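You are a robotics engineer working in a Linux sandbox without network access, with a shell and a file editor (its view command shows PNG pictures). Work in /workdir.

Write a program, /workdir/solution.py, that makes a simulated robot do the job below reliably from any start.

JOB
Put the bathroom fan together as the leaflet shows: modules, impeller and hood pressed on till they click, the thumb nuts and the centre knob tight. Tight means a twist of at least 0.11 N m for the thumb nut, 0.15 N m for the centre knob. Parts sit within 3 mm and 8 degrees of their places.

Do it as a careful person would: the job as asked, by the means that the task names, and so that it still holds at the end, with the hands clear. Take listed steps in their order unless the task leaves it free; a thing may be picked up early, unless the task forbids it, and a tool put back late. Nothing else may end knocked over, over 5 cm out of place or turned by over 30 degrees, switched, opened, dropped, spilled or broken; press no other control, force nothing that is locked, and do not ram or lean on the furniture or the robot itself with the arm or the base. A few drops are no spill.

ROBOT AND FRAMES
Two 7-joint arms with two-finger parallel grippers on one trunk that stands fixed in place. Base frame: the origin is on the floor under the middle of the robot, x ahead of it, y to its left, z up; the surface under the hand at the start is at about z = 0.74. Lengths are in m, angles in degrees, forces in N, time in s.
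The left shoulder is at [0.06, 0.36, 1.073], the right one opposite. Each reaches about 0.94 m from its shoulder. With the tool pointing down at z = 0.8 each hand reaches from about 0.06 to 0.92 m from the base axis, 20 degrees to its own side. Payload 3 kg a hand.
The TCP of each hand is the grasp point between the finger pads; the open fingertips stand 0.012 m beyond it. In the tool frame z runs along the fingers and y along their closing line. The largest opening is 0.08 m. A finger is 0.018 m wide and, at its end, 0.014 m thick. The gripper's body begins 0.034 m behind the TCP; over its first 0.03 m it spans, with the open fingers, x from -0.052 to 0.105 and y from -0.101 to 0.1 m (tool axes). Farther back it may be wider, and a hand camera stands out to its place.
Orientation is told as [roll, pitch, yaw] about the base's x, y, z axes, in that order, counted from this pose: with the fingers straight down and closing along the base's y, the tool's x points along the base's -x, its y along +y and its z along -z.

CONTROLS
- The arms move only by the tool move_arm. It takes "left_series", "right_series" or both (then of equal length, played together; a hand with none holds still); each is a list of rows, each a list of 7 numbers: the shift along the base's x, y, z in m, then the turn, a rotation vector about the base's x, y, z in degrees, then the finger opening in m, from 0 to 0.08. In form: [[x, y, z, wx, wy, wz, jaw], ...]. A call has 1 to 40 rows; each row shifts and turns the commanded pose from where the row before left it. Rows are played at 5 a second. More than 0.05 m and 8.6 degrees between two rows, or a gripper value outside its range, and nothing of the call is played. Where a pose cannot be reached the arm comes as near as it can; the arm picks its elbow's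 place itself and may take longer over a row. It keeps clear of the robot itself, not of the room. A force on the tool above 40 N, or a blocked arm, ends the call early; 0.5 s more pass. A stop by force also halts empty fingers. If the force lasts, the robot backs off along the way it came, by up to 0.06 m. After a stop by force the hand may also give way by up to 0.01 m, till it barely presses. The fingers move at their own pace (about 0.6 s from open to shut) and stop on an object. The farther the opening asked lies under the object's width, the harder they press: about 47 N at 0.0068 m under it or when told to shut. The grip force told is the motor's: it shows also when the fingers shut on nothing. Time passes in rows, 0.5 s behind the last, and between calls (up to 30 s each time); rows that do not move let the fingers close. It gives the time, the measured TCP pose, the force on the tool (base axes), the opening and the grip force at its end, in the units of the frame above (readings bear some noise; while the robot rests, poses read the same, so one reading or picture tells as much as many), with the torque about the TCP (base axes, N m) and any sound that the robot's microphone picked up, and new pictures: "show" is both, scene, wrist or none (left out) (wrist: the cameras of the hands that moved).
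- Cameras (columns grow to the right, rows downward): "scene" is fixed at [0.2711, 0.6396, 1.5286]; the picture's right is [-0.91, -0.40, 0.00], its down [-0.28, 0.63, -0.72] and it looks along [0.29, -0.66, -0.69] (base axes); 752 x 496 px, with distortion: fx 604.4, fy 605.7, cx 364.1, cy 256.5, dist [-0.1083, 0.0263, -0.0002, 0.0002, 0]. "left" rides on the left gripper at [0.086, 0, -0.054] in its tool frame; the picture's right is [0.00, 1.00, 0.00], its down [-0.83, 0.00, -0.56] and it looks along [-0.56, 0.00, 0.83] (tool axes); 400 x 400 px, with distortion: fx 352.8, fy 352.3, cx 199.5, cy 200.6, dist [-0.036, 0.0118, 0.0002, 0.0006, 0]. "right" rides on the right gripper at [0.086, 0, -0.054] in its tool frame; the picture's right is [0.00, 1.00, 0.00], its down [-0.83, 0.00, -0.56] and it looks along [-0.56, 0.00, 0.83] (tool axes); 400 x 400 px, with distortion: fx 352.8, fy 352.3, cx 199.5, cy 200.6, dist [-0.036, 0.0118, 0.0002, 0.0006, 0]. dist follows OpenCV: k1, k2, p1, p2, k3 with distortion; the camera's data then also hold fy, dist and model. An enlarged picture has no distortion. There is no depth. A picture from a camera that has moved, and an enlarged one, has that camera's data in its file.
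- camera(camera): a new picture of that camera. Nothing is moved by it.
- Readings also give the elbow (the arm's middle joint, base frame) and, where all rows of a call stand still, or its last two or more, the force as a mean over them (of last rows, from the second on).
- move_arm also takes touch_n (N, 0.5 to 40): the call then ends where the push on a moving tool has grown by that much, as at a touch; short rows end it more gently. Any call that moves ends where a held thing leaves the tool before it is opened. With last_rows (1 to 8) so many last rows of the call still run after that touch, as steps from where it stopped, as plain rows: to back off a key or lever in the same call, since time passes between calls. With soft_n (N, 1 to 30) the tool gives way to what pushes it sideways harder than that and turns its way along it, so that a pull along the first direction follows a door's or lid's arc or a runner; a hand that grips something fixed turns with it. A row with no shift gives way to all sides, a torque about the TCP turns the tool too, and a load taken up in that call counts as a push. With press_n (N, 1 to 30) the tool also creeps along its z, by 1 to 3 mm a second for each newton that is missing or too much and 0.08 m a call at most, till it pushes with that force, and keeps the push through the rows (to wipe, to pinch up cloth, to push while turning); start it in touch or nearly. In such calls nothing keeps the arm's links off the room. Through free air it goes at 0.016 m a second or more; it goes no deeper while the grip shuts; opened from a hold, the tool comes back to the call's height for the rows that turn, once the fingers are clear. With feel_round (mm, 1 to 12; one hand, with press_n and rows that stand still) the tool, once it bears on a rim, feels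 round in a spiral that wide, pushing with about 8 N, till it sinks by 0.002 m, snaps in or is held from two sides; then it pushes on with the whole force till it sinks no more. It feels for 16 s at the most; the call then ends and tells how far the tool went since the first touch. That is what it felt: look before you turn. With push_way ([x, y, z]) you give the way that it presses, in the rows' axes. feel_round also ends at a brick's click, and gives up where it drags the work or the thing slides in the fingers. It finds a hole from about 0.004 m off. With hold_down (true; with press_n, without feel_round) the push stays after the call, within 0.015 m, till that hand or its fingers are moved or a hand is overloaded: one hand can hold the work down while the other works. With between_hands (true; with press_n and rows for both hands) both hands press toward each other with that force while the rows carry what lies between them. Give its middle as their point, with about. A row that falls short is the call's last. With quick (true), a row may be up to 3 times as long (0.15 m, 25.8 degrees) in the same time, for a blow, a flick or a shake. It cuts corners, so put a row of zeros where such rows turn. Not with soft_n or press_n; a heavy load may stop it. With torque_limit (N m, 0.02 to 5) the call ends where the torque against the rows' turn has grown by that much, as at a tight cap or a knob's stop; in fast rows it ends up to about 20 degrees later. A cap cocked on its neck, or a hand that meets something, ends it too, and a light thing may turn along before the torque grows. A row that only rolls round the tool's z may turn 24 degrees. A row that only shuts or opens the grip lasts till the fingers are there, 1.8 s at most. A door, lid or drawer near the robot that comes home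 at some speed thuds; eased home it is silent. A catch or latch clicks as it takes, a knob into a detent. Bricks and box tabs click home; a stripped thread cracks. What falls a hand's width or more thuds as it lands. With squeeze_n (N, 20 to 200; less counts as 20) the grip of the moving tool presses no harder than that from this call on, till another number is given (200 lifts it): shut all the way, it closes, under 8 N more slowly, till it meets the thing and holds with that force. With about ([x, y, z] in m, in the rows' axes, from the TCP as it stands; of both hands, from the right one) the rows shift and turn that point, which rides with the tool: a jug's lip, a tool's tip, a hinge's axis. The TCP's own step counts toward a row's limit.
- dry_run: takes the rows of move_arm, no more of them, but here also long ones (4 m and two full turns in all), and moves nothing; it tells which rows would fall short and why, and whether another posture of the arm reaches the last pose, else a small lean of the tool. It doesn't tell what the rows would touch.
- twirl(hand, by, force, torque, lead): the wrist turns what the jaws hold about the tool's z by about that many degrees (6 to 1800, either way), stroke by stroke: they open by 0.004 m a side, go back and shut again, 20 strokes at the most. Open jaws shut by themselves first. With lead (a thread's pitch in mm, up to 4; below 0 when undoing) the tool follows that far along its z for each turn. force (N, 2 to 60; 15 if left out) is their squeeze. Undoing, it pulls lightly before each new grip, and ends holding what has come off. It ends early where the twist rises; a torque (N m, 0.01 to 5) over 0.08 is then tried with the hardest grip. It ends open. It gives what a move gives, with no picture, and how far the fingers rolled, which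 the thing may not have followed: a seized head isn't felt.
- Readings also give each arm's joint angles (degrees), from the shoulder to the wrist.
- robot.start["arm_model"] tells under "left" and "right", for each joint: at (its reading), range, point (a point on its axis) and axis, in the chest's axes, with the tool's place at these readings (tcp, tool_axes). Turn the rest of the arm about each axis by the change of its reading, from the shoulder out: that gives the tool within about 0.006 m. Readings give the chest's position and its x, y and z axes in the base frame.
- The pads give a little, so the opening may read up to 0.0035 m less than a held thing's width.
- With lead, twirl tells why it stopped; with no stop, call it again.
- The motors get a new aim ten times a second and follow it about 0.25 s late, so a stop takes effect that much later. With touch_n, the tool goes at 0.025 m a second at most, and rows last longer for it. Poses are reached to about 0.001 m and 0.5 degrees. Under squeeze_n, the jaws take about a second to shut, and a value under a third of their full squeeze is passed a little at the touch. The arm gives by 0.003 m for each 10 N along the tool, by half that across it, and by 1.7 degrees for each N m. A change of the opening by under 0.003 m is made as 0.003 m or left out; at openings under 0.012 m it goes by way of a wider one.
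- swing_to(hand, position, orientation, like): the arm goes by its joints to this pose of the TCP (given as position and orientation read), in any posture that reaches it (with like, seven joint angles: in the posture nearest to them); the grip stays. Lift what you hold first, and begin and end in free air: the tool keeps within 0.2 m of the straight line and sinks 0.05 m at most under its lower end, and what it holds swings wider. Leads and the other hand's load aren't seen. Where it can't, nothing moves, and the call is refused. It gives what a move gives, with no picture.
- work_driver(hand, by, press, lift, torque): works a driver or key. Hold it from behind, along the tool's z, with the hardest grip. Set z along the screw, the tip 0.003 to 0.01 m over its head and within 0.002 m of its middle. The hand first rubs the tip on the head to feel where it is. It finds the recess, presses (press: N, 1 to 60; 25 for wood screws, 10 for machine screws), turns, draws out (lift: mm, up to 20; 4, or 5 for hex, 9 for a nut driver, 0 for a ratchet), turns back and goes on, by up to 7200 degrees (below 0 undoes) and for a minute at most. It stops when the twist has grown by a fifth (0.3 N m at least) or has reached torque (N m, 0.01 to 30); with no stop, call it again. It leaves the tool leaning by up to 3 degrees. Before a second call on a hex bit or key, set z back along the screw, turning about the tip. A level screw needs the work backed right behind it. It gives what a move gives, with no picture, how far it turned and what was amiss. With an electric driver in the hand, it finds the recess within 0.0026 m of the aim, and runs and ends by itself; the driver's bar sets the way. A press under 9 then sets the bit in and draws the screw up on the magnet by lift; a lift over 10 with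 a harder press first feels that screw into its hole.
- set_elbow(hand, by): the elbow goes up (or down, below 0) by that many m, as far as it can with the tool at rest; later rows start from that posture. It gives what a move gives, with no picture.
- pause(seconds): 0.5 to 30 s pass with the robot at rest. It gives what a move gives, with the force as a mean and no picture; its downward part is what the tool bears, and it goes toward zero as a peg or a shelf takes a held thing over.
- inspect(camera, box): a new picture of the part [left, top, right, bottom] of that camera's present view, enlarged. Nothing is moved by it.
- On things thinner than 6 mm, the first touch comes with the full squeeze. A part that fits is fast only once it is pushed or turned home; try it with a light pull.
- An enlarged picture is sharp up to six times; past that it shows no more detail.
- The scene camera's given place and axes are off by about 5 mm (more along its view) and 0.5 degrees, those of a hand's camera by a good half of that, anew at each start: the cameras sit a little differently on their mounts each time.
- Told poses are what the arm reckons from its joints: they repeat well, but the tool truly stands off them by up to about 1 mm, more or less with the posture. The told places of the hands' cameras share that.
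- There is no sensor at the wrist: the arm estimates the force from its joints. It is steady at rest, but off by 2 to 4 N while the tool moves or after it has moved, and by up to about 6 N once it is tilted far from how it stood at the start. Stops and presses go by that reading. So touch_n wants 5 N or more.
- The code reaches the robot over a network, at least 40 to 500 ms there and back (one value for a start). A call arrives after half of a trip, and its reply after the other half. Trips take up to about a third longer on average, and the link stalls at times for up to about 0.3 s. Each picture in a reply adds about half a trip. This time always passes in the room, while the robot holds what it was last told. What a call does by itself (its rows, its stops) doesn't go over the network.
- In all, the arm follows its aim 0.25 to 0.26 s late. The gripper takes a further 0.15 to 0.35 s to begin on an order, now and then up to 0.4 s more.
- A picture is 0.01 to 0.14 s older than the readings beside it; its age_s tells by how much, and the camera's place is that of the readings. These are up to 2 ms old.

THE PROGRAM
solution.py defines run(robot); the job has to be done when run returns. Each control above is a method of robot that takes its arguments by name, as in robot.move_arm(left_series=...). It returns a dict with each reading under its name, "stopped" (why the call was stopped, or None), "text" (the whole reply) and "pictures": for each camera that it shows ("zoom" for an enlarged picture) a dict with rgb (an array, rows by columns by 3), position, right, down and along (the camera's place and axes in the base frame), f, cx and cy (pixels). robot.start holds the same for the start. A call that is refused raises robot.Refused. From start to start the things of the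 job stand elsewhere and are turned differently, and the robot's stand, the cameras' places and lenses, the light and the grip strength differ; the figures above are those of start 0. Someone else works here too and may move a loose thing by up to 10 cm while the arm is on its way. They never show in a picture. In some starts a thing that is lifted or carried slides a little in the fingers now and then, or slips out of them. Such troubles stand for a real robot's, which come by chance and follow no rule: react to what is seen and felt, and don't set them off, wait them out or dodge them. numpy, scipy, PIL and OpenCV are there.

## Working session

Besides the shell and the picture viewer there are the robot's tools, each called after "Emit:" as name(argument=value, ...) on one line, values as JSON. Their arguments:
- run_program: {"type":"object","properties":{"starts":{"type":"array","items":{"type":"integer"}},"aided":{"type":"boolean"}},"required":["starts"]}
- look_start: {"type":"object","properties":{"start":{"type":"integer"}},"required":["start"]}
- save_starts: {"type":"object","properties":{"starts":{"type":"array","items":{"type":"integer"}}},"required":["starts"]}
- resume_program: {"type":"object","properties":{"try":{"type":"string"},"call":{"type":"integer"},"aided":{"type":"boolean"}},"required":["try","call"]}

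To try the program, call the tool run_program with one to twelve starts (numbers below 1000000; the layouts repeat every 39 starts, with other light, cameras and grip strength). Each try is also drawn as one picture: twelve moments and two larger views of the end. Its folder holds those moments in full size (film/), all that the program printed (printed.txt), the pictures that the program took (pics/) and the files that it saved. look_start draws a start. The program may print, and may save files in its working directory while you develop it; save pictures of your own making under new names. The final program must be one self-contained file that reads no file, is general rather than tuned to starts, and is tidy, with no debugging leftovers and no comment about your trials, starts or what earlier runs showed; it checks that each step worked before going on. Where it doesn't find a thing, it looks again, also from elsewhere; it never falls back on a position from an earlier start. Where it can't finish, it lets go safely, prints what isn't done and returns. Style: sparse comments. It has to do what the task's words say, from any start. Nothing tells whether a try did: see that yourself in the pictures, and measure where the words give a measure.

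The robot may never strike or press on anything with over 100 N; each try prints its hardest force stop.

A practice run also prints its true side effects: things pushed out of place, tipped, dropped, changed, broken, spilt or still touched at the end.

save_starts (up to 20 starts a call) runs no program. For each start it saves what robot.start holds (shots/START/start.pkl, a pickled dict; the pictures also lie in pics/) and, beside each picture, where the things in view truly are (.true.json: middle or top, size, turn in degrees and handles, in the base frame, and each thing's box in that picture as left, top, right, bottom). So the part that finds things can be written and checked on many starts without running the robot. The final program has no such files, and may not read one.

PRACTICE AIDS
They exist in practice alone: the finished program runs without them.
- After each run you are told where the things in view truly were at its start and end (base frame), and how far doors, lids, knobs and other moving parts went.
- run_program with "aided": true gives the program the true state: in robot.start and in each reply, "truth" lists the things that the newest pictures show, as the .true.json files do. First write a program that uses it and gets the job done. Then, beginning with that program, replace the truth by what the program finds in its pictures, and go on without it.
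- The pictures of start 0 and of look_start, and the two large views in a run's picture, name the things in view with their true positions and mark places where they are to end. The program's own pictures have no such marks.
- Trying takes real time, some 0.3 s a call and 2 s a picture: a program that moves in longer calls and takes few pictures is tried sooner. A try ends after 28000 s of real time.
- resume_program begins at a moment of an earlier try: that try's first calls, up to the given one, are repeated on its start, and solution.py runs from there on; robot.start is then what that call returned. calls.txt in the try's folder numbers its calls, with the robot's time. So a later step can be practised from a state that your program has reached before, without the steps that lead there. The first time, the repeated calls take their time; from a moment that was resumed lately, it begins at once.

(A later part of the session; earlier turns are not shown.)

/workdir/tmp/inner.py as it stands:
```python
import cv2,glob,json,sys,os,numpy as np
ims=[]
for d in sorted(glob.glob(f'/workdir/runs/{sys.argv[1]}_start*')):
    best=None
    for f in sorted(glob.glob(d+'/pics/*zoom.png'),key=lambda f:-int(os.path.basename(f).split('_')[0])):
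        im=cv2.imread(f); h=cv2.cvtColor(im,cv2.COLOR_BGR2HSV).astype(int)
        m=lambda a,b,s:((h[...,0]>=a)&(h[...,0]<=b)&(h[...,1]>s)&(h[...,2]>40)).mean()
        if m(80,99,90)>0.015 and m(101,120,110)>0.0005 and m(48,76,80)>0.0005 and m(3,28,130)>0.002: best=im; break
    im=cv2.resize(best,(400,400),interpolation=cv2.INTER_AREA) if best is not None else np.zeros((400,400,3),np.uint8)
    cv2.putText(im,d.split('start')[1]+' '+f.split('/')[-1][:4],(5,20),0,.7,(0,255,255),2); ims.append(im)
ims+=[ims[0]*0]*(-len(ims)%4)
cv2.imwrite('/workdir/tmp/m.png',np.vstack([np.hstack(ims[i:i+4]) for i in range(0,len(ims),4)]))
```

View /workdir/tmp/m.png

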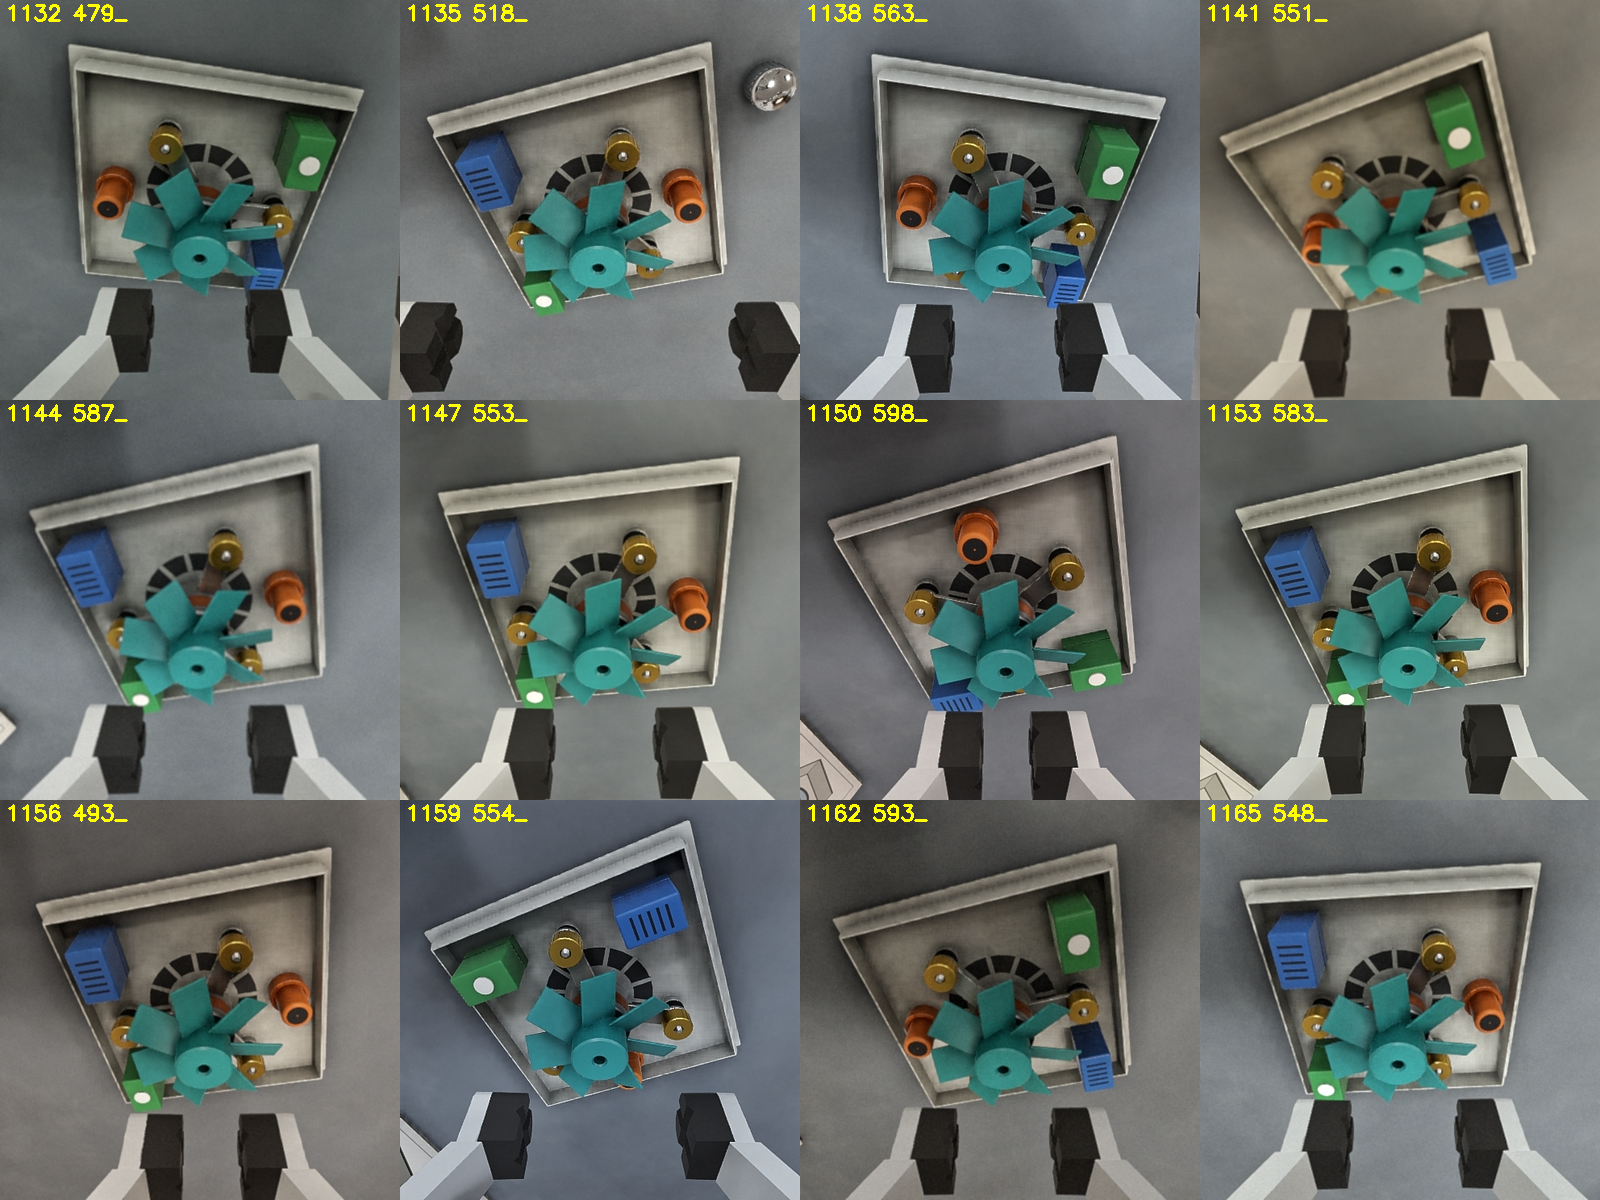

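Emit:
run_program(starts=[1172,1175,1178,1181,1184,1187,1190,1193,1196,1199,1202,1205])

```text
start 1172: the program ran to its end; ended at 1884 s after 739 calls; force stops 0; side effects: none; picture: runs/067_start1172/film.png
truly, at the start (base frame, m): fan back plate middle [0.71, -0.1, 0.758], turned -90.0 degrees; rubber bush middle [0.566, 0.199, 0.745], turned -84.0 degrees; rubber bush middle [0.555, -0.066, 0.745], turned 156.0 degrees; rubber bush middle [0.634, 0.243, 0.745], turned -20.0 degrees; fan motor middle [0.75, 0.087, 0.769], turned 119.0 degrees; capacitor middle [0.592, 0.053, 0.757], turned -88.0 degrees; filter mat middle [0.773, -0.566, 0.748], turned -109.0 degrees; front disc middle [0.605, -0.319, 0.748], turned 177.0 degrees; thumb nut middle [0.899, 0.12, 0.746], turned -19.0 degrees; thumb nut middle [0.572, -0.004, 0.746], turned -6.0 degrees; thumb nut middle [0.619, 0.196, 0.746], turned 154.0 degrees; impeller middle [0.757, 0.295, 0.753], turned 36.0 degrees; timer module middle [0.669, 0.402, 0.751], turned -161.0 degrees; humidity module middle [0.603, 0.346, 0.751], turned 75.0 degrees; fan hood middle [0.821, -0.336, 0.801], turned -107.0 degrees; centre knob middle [0.554, -0.485, 0.749], turned -35.0 degrees
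truly, at the end (base frame, m): fan back plate middle [0.694, 0.06, 0.758], turned -94.0 degrees; rubber bush middle [0.748, 0.056, 0.755], turned -12.0 degrees; fan motor middle [0.686, 0.049, 0.777], turned 146.0 degrees; filter mat middle [0.694, 0.06, 0.83], turned -23.0 degrees; front disc middle [0.694, 0.061, 0.848], turned -157.0 degrees; thumb nut middle [0.663, 0.014, 0.769], turned 59.0 degrees; thumb nut middle [0.749, 0.056, 0.769], turned 149.0 degrees; impeller middle [0.694, 0.061, 0.801], turned 16.0 degrees; fan hood middle [0.694, 0.06, 0.805], turned -94.0 degrees; centre knob middle [0.694, 0.06, 0.865], turned -30.0 degrees
the left hand was stopped: stopped in row 8 (left hand): the held thing left the tool; the commanded pose is now the measured one
the right hand was stopped: stopped in row 9 (right hand): the held thing left the tool; the commanded pose is now the measured one
the right hand was stopped: stopped in row 21 (right hand): the held thing left the tool; the commanded pose is now the measured one
the fan is together

start 1175: the program ran to its end; ended at 1650 s after 621 calls; force stops 0; side effects: none; picture: runs/067_start1175/film.png
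truly, at the start (base frame, m): fan back plate middle [0.56, -0.05, 0.758], turned -90.0 degrees; rubber bush middle [0.381, -0.112, 0.745], turned -74.0 degrees; rubber bush middle [0.521, 0.088, 0.745], turned 162.0 degrees; rubber bush middle [0.426, 0.202, 0.745], turned -124.0 degrees; fan motor middle [0.571, 0.175, 0.769], turned 0.0 degrees; capacitor middle [0.378, 0.342, 0.757], turned -104.0 degrees; filter mat middle [0.587, -0.564, 0.748], turned 75.0 degrees; front disc middle [0.421, -0.252, 0.748], turned -173.0 degrees; thumb nut middle [0.365, -0.013, 0.746], turned 43.0 degrees; thumb nut middle [0.475, 0.216, 0.746], turned -112.0 degrees; thumb nut middle [0.634, 0.37, 0.746], turned -122.0 degrees; impeller middle [0.548, 0.361, 0.753], turned -91.0 degrees; timer module middle [0.437, 0.137, 0.751], turned 107.0 degrees; humidity module middle [0.647, 0.27, 0.751], turned 11.0 degrees; fan hood middle [0.623, -0.287, 0.801], turned -80.0 degrees; centre knob middle [0.476, -0.457, 0.749], turned 53.0 degrees
truly, at the end (base frame, m): fan back plate middle [0.558, -0.045, 0.758], turned -95.0 degrees; fan motor middle [0.552, -0.032, 0.777], turned 26.0 degrees; front disc middle [0.557, -0.045, 0.848], turned -162.0 degrees; thumb nut middle [0.612, -0.049, 0.769], turned -130.0 degrees; impeller middle [0.558, -0.045, 0.801], turned -126.0 degrees; humidity module middle [0.61, -0.102, 0.763], turned -95.0 degrees; fan hood middle [0.558, -0.045, 0.805], turned -95.0 degrees; centre knob middle [0.558, -0.045, 0.865], turned 83.0 degrees
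the fan is together

start 1178: the program ran to its end; ended at 1681 s after 604 calls; force stops 0; side effects: none; picture: runs/067_start1178/film.png
truly, at the start (base frame, m): fan back plate middle [0.671, -0.103, 0.758], turned 0.0 degrees; rubber bush middle [0.603, 0.353, 0.745], turned -43.0 degrees; rubber bush middle [0.526, 0.339, 0.745], turned -34.0 degrees; rubber bush middle [0.922, 0.278, 0.745], turned 142.0 degrees; fan motor middle [0.695, 0.103, 0.769], turned 30.0 degrees; capacitor middle [0.509, 0.21, 0.757], turned 10.0 degrees; filter mat middle [0.846, -0.538, 0.748], turned 83.0 degrees; front disc middle [0.544, -0.31, 0.748], turned -83.0 degrees; thumb nut middle [0.501, 0.006, 0.746], turned 24.0 degrees; thumb nut middle [0.627, 0.273, 0.746], turned 52.0 degrees; thumb nut middle [0.662, 0.221, 0.746], turned -158.0 degrees; impeller middle [0.729, 0.382, 0.753], turned -93.0 degrees; timer module middle [0.562, 0.155, 0.751], turned 78.0 degrees; humidity module middle [0.618, 0.438, 0.751], turned -63.0 degrees; fan hood middle [0.739, -0.345, 0.801], turned -85.0 degrees; centre knob middle [0.658, -0.548, 0.749], turned 114.0 degrees
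truly, at the end (base frame, m): fan back plate middle [0.658, -0.101, 0.758], turned -2.0 degrees; rubber bush middle [0.609, -0.127, 0.755], turned -30.0 degrees; rubber bush middle [0.66, -0.046, 0.755], turned -59.0 degrees; rubber bush middle [0.704, -0.131, 0.755], turned -175.0 degrees; fan motor middle [0.659, -0.088, 0.777], turned -2.0 degrees; filter mat middle [0.658, -0.102, 0.83], turned 156.0 degrees; front disc middle [0.658, -0.101, 0.848], turned -70.0 degrees; thumb nut middle [0.705, -0.131, 0.769], turned 38.0 degrees; thumb nut middle [0.61, -0.127, 0.769], turned 138.0 degrees; impeller middle [0.658, -0.102, 0.801], turned -126.0 degrees; timer module middle [0.607, -0.042, 0.763], turned 178.0 degrees; fan hood middle [0.658, -0.101, 0.805], turned -92.0 degrees; centre knob middle [0.658, -0.101, 0.865], turned 130.0 degrees
the fan is together

start 1181: the program ran to its end; ended at 1608 s after 571 calls; force stops 0; side effects: none; picture: runs/067_start1181/film.png
truly, at the start (base frame, m): fan back plate middle [0.67, -0.15, 0.758], turned 93.0 degrees; rubber bush middle [0.614, 0.128, 0.745], turned -36.0 degrees; rubber bush middle [0.662, 0.201, 0.745], turned -58.0 degrees; rubber bush middle [0.689, 0.123, 0.745], turned 73.0 degrees; fan motor middle [0.901, 0.077, 0.769], turned 173.0 degrees; capacitor middle [0.686, -0.006, 0.757], turned 12.0 degrees; filter mat middle [0.88, -0.593, 0.748], turned -10.0 degrees; front disc middle [0.646, -0.396, 0.748], turned -180.0 degrees; thumb nut middle [0.804, -0.163, 0.746], turned 0.0 degrees; thumb nut middle [0.681, 0.35, 0.746], turned 148.0 degrees; thumb nut middle [0.809, -0.119, 0.746], turned -145.0 degrees; impeller middle [0.853, 0.206, 0.753],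 turned 101.0 degrees; timer module middle [0.681, 0.269, 0.751], turned -2.0 degrees; humidity module middle [0.701, 0.056, 0.751], turned -69.0 degrees; fan hood middle [0.828, -0.403, 0.801], turned -93.0 degrees; centre knob middle [0.659, -0.571, 0.749], turned 112.0 degrees
truly, at the end (base frame, m): fan back plate middle [0.609, -0.136, 0.758], turned 90.0 degrees; rubber bush middle [0.554, -0.137, 0.755], turned -68.0 degrees; rubber bush middle [0.636, -0.088, 0.755], turned -75.0 degrees; rubber bush middle [0.637, -0.184, 0.755], turned 88.0 degrees; fan motor middle [0.615, -0.124, 0.777], turned -29.0 degrees; capacitor middle [0.67, -0.135, 0.761], turned 12.0 degrees; filter mat middle [0.608, -0.136, 0.83], turned 66.0 degrees; front disc middle [0.609, -0.136, 0.848], turned -164.0 degrees; thumb nut middle [0.554, -0.137, 0.769], turned -25.0 degrees; thumb nut middle [0.636, -0.088, 0.769], turned 112.0 degrees; thumb nut middle [0.637, -0.184, 0.769], turned -115.0 degrees; impeller middle [0.609, -0.136, 0.801], turned 27.0 degrees; timer module middle [0.552, -0.19, 0.763], turned -90.0 degrees; humidity module middle [0.551, -0.084, 0.763], turned -89.0 degrees; fan hood middle [0.609, -0.136, 0.805], turned -89.0 degrees; centre knob middle [0.609, -0.136, 0.865], turned 131.0 degrees
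the fan is together

start 1184: the program ran to its end; ended at 1825 s after 710 calls; force stops 0; side effects: none; picture: runs/067_start1184/film.png
truly, at the start (base frame, m): fan back plate middle [0.734, 0.019, 0.758], turned 152.0 degrees; rubber bush middle [0.5, 0.162, 0.745], turned 67.0 degrees; rubber bush middle [0.463, -0.039, 0.745], turned 70.0 degrees; rubber bush middle [0.658, 0.377, 0.745], turned -137.0 degrees; fan motor middle [0.71, 0.257, 0.769], turned -100.0 degrees; capacitor middle [0.581, 0.084, 0.757], turned -30.0 degrees; filter mat middle [0.739, -0.465, 0.748], turned -167.0 degrees; front disc middle [0.499, -0.186, 0.748], turned -19.0 degrees; thumb nut middle [0.528, 0.035, 0.746], turned 110.0 degrees; thumb nut middle [0.539, -0.008, 0.746], turned 139.0 degrees; thumb nut middle [0.819, 0.321, 0.746], turned 119.0 degrees; impeller middle [0.762, 0.436, 0.753], turned 114.0 degrees; timer module middle [0.542, 0.355, 0.751], turned 160.0 degrees; humidity module middle [0.493, 0.213, 0.751], turned -35.0 degrees; fan hood middle [0.757, -0.241, 0.801], turned -104.0 degrees; centre knob middle [0.574, -0.452, 0.749], turned -108.0 degrees
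truly, at the end (base frame, m): fan back plate middle [0.694, 0.052, 0.758], turned 149.0 degrees; rubber bush middle [0.748, 0.051, 0.755], turned 62.0 degrees; rubber bush middle [0.668, 0.1, 0.755], turned -152.0 degrees; fan motor middle [0.708, 0.052, 0.777], turned -92.0 degrees; capacitor middle [0.726, 0.104, 0.761], turned -31.0 degrees; filter mat middle [0.693, 0.052, 0.83], turned -138.0 degrees; front disc middle [0.694, 0.052, 0.848], turned -20.0 degrees; thumb nut middle [0.665, 0.005, 0.769], turned 97.0 degrees; thumb nut middle [0.749, 0.051, 0.769], turned 99.0 degrees; impeller middle [0.694, 0.052, 0.801], turned 84.0 degrees; timer module middle [0.709, -0.024, 0.764], turned 148.0 degrees; humidity module middle [0.619, 0.031, 0.763], turned 148.0 degrees; fan hood middle [0.694, 0.052, 0.805], turned -121.0 degrees; centre knob middle [0.694, 0.052, 0.865], turned -81.0 degrees
the left hand was stopped: stopped in row 10 (left hand): the held thing left the tool; the commanded pose is now the measured one
the fan is together

start 1187: the program ran to its end; ended at 1606 s after 591 calls; force stops 0; side effects: none; picture: runs/067_start1187/film.png
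truly, at the start (base frame, m): fan back plate middle [0.714, -0.104, 0.758], turned 88.0 degrees; rubber bush middle [0.632, 0.233, 0.745], turned -31.0 degrees; rubber bush middle [0.505, 0.069, 0.745], turned 33.0 degrees; rubber bush middle [0.475, 0.157, 0.745], turned -97.0 degrees; fan motor middle [0.7, 0.106, 0.769], turned 108.0 degrees; capacitor middle [0.554, -0.001, 0.757], turned 135.0 degrees; filter mat middle [0.787, -0.571, 0.748], turned -94.0 degrees; front disc middle [0.472, -0.287, 0.748], turned 24.0 degrees; thumb nut middle [0.526, -0.155, 0.746], turned 114.0 degrees; thumb nut middle [0.516, 0.33, 0.746], turned 76.0 degrees; thumb nut middle [0.499, 0.253, 0.746], turned -155.0 degrees; impeller middle [0.792, 0.28, 0.753], turned 63.0 degrees; timer module middle [0.558, 0.226, 0.751], turned -106.0 degrees; humidity module middle [0.452, 0.25, 0.751], turned -88.0 degrees; fan hood middle [0.689, -0.348, 0.801], turned -83.0 degrees; centre knob middle [0.542, -0.466, 0.749], turned -85.0 degrees
truly, at the end (base frame, m): fan back plate middle [0.662, -0.073, 0.758], turned 87.0 degrees; rubber bush middle [0.607, -0.07, 0.755], turned -22.0 degrees; fan motor middle [0.648, -0.072, 0.777], turned 87.0 degrees; capacitor middle [0.723, -0.076, 0.761], turned 132.0 degrees; filter mat middle [0.662, -0.074, 0.83], turned -52.0 degrees; front disc middle [0.662, -0.073, 0.848], turned 36.0 degrees; thumb nut middle [0.607, -0.07, 0.769], turned 61.0 degrees; impeller middle [0.662, -0.072, 0.801], turned 45.0 degrees; timer module middle [0.602, -0.123, 0.763], turned 87.0 degrees; fan hood middle [0.662, -0.073, 0.805], turned -93.0 degrees; centre knob middle [0.662, -0.073, 0.865], turned -66.0 degrees
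the left hand was stopped: out of reach
the left hand was stopped: out of reach
the fan is together

start 1190: the program ran to its end; ended at 1879 s after 680 calls; force stops 0; side effects: none; picture: runs/067_start1190/film.png
truly, at the start (base frame, m): fan back plate middle [0.653, -0.027, 0.758], turned -93.0 degrees; rubber bush middle [0.524, 0.065, 0.745], turned -67.0 degrees; rubber bush middle [0.805, 0.169, 0.745], turned -57.0 degrees; rubber bush middle [0.477, 0.314, 0.745], turned -22.0 degrees; fan motor middle [0.652, 0.212, 0.769], turned -102.0 degrees; capacitor middle [0.562, 0.36, 0.757], turned -133.0 degrees; filter mat middle [0.781, -0.49, 0.748], turned -20.0 degrees; front disc middle [0.47, -0.237, 0.748], turned 61.0 degrees; thumb nut middle [0.463, 0.384, 0.746], turned 3.0 degrees; thumb nut middle [0.433, 0.344, 0.746], turned -17.0 degrees; thumb nut middle [0.625, 0.322, 0.746], turned -49.0 degrees; impeller middle [0.478, 0.215, 0.753], turned -140.0 degrees; timer module middle [0.649, 0.106, 0.751], turned 11.0 degrees; humidity module middle [0.477, -0.004, 0.751], turned 115.0 degrees; fan hood middle [0.7, -0.259, 0.801], turned -172.0 degrees; centre knob middle [0.621, -0.46, 0.749], turned -101.0 degrees
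truly, at the end (base frame, m): fan back plate middle [0.611, -0.007, 0.758], turned -98.0 degrees; rubber bush middle [0.578, -0.051, 0.755], turned -79.0 degrees; fan motor middle [0.625, -0.009, 0.777], turned -98.0 degrees; filter mat middle [0.611, -0.008, 0.83], turned 17.0 degrees; front disc middle [0.611, -0.008, 0.848], turned 67.0 degrees; thumb nut middle [0.666, -0.015, 0.769], turned -70.0 degrees; timer module middle [0.675, 0.038, 0.763], turned -98.0 degrees; fan hood middle [0.611, -0.007, 0.805], turned 172.0 degrees; centre knob middle [0.611, -0.007, 0.865], turned -73.0 degrees
the left hand was stopped: stopped in row 7 (left hand): the held thing left the tool; the commanded pose is now the measured one
the fan is together

start 1193: the program ran to its end; ended at 1840 s after 657 calls; force stops 0; side effects: none; picture: runs/067_start1193/film.png
truly, at the start (base frame, m): fan back plate middle [0.55, 0.013, 0.758], turned -91.0 degrees; rubber bush middle [0.594, 0.189, 0.745], turned 48.0 degrees; rubber bush middle [0.677, 0.038, 0.745], turned 179.0 degrees; rubber bush middle [0.666, 0.178, 0.745], turned 143.0 degrees; fan motor middle [0.452, 0.48, 0.769], turned 38.0 degrees; capacitor middle [0.717, 0.098, 0.757], turned -114.0 degrees; filter mat middle [0.68, -0.421, 0.748], turned 69.0 degrees; front disc middle [0.428, -0.205, 0.748], turned -144.0 degrees; thumb nut middle [0.457, 0.327, 0.746], turned 76.0 degrees; thumb nut middle [0.424, 0.224, 0.746], turned -8.0 degrees; thumb nut middle [0.514, 0.32, 0.746], turned 170.0 degrees; impeller middle [0.629, 0.362, 0.753], turned -60.0 degrees; timer module middle [0.406, 0.146, 0.751], turned -84.0 degrees; humidity module middle [0.536, 0.194, 0.751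], turned 4.0 degrees; fan hood middle [0.66, -0.212, 0.801], turned -92.0 degrees; centre knob middle [0.434, -0.34, 0.749], turned 50.0 degrees
truly, at the end (base frame, m): fan back plate middle [0.515, 0.055, 0.758], turned -99.0 degrees; rubber bush middle [0.481, 0.012, 0.755], turned -6.0 degrees; rubber bush middle [0.495, 0.106, 0.755], turned 170.0 degrees; rubber bush middle [0.569, 0.046, 0.755], turned 135.0 degrees; capacitor middle [0.455, 0.064, 0.761], turned -123.0 degrees; filter mat middle [0.515, 0.055, 0.83], turned 149.0 degrees; front disc middle [0.515, 0.055, 0.848], turned -138.0 degrees; thumb nut middle [0.57, 0.046, 0.769], turned 146.0 degrees; impeller middle [0.515, 0.055, 0.801], turned -83.0 degrees; humidity module middle [0.563, -0.006, 0.763], turned -98.0 degrees; fan hood middle [0.515, 0.055, 0.805], turned -99.0 degrees; centre knob middle [0.515, 0.055, 0.865], turned 135.0 degrees
the fan is together

start 1196: the program ran to its end; ended at 1736 s after 596 calls; force stops 0; side effects: none; picture: runs/067_start1196/film.png
truly, at the start (base frame, m): fan back plate middle [0.63, -0.105, 0.758], turned -91.0 degrees; rubber bush middle [0.713, 0.361, 0.745], turned -126.0 degrees; rubber bush middle [0.554, 0.026, 0.745], turned -63.0 degrees; rubber bush middle [0.45, -0.024, 0.745], turned -171.0 degrees; fan motor middle [0.832, 0.288, 0.769], turned -137.0 degrees; capacitor middle [0.492, 0.011, 0.757], turned 32.0 degrees; filter mat middle [0.734, -0.582, 0.748], turned 64.0 degrees; front disc middle [0.547, -0.318, 0.748], turned -88.0 degrees; thumb nut middle [0.493, -0.18, 0.746], turned -25.0 degrees; thumb nut middle [0.489, -0.12, 0.746], turned 67.0 degrees; thumb nut middle [0.673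, 0.257, 0.746], turned 88.0 degrees; impeller middle [0.575, 0.181, 0.753], turned 119.0 degrees; timer module middle [0.478, 0.286, 0.751], turned -98.0 degrees; humidity module middle [0.729, 0.098, 0.751], turned -98.0 degrees; fan hood middle [0.729, -0.33, 0.801], turned -92.0 degrees; centre knob middle [0.499, -0.475, 0.749], turned 25.0 degrees
truly, at the end (base frame, m): fan back plate middle [0.6, -0.094, 0.758], turned -96.0 degrees; rubber bush middle [0.578, -0.044, 0.755], turned -169.0 degrees; rubber bush middle [0.568, -0.139, 0.755], turned -81.0 degrees; rubber bush middle [0.655, -0.1, 0.755], turned 139.0 degrees; fan motor middle [0.593, -0.106, 0.777], turned 144.0 degrees; capacitor middle [0.539, -0.088, 0.761], turned 57.0 degrees; front disc middle [0.601, -0.095, 0.848], turned -79.0 degrees; thumb nut middle [0.655, -0.1, 0.769], turned -51.0 degrees; thumb nut middle [0.578, -0.044, 0.769], turned 137.0 degrees; thumb nut middle [0.568, -0.139, 0.769], turned 56.0 degrees; impeller middle [0.601, -0.094, 0.801], turned 113.0 degrees; timer module middle [0.662, -0.047, 0.763], turned 84.0 degrees; humidity module middle [0.651, -0.153, 0.763], turned 85.0 degrees; fan hood middle [0.6, -0.094, 0.805], turned -96.0 degrees; centre knob middle [0.6, -0.094, 0.865], turned 60.0 degrees
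the left hand was stopped: out of reach
the fan is together

start 1199: the program ran to its end; ended at 1811 s after 600 calls; force stops 0; side effects: none; picture: runs/067_start1199/film.png
truly, at the start (base frame, m): fan back plate middle [0.564, 0.018, 0.758], turned -180.0 degrees; rubber bush middle [0.667, 0.232, 0.745], turned -106.0 degrees; rubber bush middle [0.642, 0.15, 0.745], turned -139.0 degrees; rubber bush middle [0.582, 0.293, 0.745], turned -19.0 degrees; fan motor middle [0.798, 0.086, 0.769], turned -17.0 degrees; capacitor middle [0.706, 0.18, 0.757], turned 67.0 degrees; filter mat middle [0.666, -0.446, 0.748], turned 4.0 degrees; front disc middle [0.577, -0.222, 0.748], turned -94.0 degrees; thumb nut middle [0.54, 0.333, 0.746], turned -88.0 degrees; thumb nut middle [0.686, 0.337, 0.746], turned -34.0 degrees; thumb nut middle [0.545, 0.436, 0.746], turned -10.0 degrees; impeller middle [0.901, 0.33, 0.753], turned 10.0 degrees; timer module middle [0.484, 0.35, 0.751], turned -74.0 degrees; humidity module middle [0.474, 0.156, 0.751], turned -163.0 degrees; fan hood middle [0.778, -0.117, 0.801], turned -93.0 degrees; centre knob middle [0.767, -0.331, 0.749], turned -179.0 degrees
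truly, at the end (base frame, m): fan back plate middle [0.544, 0.016, 0.758], turned 175.0 degrees; rubber bush middle [0.499, 0.048, 0.755], turned -81.0 degrees; rubber bush middle [0.539, -0.038, 0.755], turned -159.0 degrees; rubber bush middle [0.594, 0.04, 0.755], turned -24.0 degrees; fan motor middle [0.557, 0.023, 0.777], turned -65.0 degrees; capacitor middle [0.549, 0.077, 0.761], turned 60.0 degrees; filter mat middle [0.543, 0.016, 0.83], turned 44.0 degrees; front disc middle [0.543, 0.016, 0.848], turned -87.0 degrees; thumb nut middle [0.539, -0.039, 0.769], turned -73.0 degrees; thumb nut middle [0.594, 0.039, 0.769], turned -146.0 degrees; thumb nut middle [0.499, 0.048, 0.769], turned -65.0 degrees; impeller middle [0.544, 0.017, 0.801], turned -57.0 degrees; timer module middle [0.592, -0.045, 0.763], turned -5.0 degrees; humidity module middle [0.486, -0.036, 0.764], turned 175.0 degrees; fan hood middle [0.544, 0.016, 0.805], turned -95.0 degrees; centre knob middle [0.544, 0.016, 0.865], turned -162.0 degrees
the left hand was stopped: stopped in row 7 (left hand): the held thing left the tool; the commanded pose is now the measured one
the left hand was stopped: stopped in row 12 (left hand): the held thing left the tool; the commanded pose is now the measured one
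the fan is together

start 1202: the program ran to its end; ended at 1610 s after 596 calls; force stops 0; side effects: none; picture: runs/067_start1202/film.png
truly, at the start (base frame, m): fan back plate middle [0.714, -0.013, 0.758], turned -91.0 degrees; rubber bush middle [0.876, -0.037, 0.745], turned 97.0 degrees; rubber bush middle [0.526, -0.072, 0.745], turned 151.0 degrees; rubber bush middle [0.628, 0.111, 0.745], turned 18.0 degrees; fan motor middle [0.808, 0.185, 0.769], turned 37.0 degrees; capacitor middle [0.543, 0.034, 0.757], turned 86.0 degrees; filter mat middle [0.8, -0.502, 0.748], turned 177.0 degrees; front disc middle [0.575, -0.218, 0.748], turned 179.0 degrees; thumb nut middle [0.57, 0.099, 0.746], turned 120.0 degrees; thumb nut middle [0.686, 0.239, 0.746], turned 99.0 degrees; thumb nut middle [0.893, 0.354, 0.746], turned 152.0 degrees; impeller middle [0.785, 0.362, 0.753], turned 83.0 degrees; timer module middle [0.633, 0.358, 0.751], turned -5.0 degrees; humidity module middle [0.587, 0.293, 0.751], turned -34.0 degrees; fan hood middle [0.78, -0.273, 0.801], turned -90.0 degrees; centre knob middle [0.587, -0.345, 0.749], turned -113.0 degrees
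truly, at the end (base frame, m): fan back plate middle [0.663, -0.006, 0.758], turned -93.0 degrees; rubber bush middle [0.717, -0.01, 0.755], turned 43.0 degrees; fan motor middle [0.656, 0.006, 0.777], turned 26.0 degrees; capacitor middle [0.601, -0.002, 0.761], turned 112.0 degrees; front disc middle [0.663, -0.007, 0.848], turned -170.0 degrees; thumb nut middle [0.638, 0.043, 0.769], turned 99.0 degrees; thumb nut middle [0.717, -0.01, 0.769], turned 88.0 degrees; thumb nut middle [0.632, -0.052, 0.769], turned 48.0 degrees; impeller middle [0.662, -0.006, 0.801], turned 65.0 degrees; timer module middle [0.723, 0.043, 0.763], turned -94.0 degrees; humidity module middle [0.716, -0.063, 0.763], turned -93.0 degrees; fan hood middle [0.663, -0.006, 0.805], turned -93.0 degrees; centre knob middle [0.663, -0.006, 0.865], turned -94.0 degrees
the fan is together

start 1205: the program ran to its end; ended at 1731 s after 621 calls; force stops 0; side effects: none; picture: runs/067_start1205/film.png
truly, at the start (base frame, m): fan back plate middle [0.71, 0.0, 0.758], turned -90.0 degrees; rubber bush middle [0.613, 0.276, 0.745], turned 51.0 degrees; rubber bush middle [0.648, 0.136, 0.745], turned -90.0 degrees; rubber bush middle [0.714, 0.234, 0.745], turned 115.0 degrees; fan motor middle [0.721, 0.333, 0.769], turned 13.0 degrees; capacitor middle [0.515, 0.351, 0.757], turned 107.0 degrees; filter mat middle [0.774, -0.497, 0.748], turned -164.0 degrees; front disc middle [0.576, -0.2, 0.748], turned -25.0 degrees; thumb nut middle [0.596, 0.155, 0.746], turned 161.0 degrees; thumb nut middle [0.773, 0.149, 0.746], turned -172.0 degrees; impeller middle [0.766, 0.483, 0.753], turned 115.0 degrees; timer module middle [0.611, 0.377, 0.751], turned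 32.0 degrees; humidity module middle [0.852, 0.185, 0.751], turned 10.0 degrees; fan hood middle [0.78, -0.218, 0.801], turned -90.0 degrees; centre knob middle [0.756, -0.353, 0.749], turned 76.0 degrees
truly, at the end (base frame, m): fan back plate middle [0.617, 0.015, 0.758], turned -91.0 degrees; rubber bush middle [0.59, -0.032, 0.755], turned 20.0 degrees; rubber bush middle [0.591, 0.064, 0.755], turned -101.0 degrees; rubber bush middle [0.673, 0.015, 0.755], turned 128.0 degrees; fan motor middle [0.611, 0.028, 0.777], turned 29.0 degrees; front disc middle [0.617, 0.015, 0.848], turned -11.0 degrees; thumb nut middle [0.59, 0.063, 0.769], turned 134.0 degrees; thumb nut middle [0.589, -0.032, 0.769], turned 151.0 degrees; impeller middle [0.618, 0.016, 0.801], turned 84.0 degrees; timer module middle [0.675, 0.068, 0.763], turned 90.0 degrees; humidity module middle [0.674, -0.038, 0.763], turned -91.0 degrees; fan hood middle [0.617, 0.015, 0.805], turned -91.0 degrees; centre knob middle [0.617, 0.015, 0.865], turned 98.0 degrees
the left hand was stopped: stopped in row 11 (left hand): the held thing left the tool; the commanded pose is now the measured one
the fan is together
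```

```bash
cd /workdir; python3 tmp/inner.py 067
```

```text
(no output)
```

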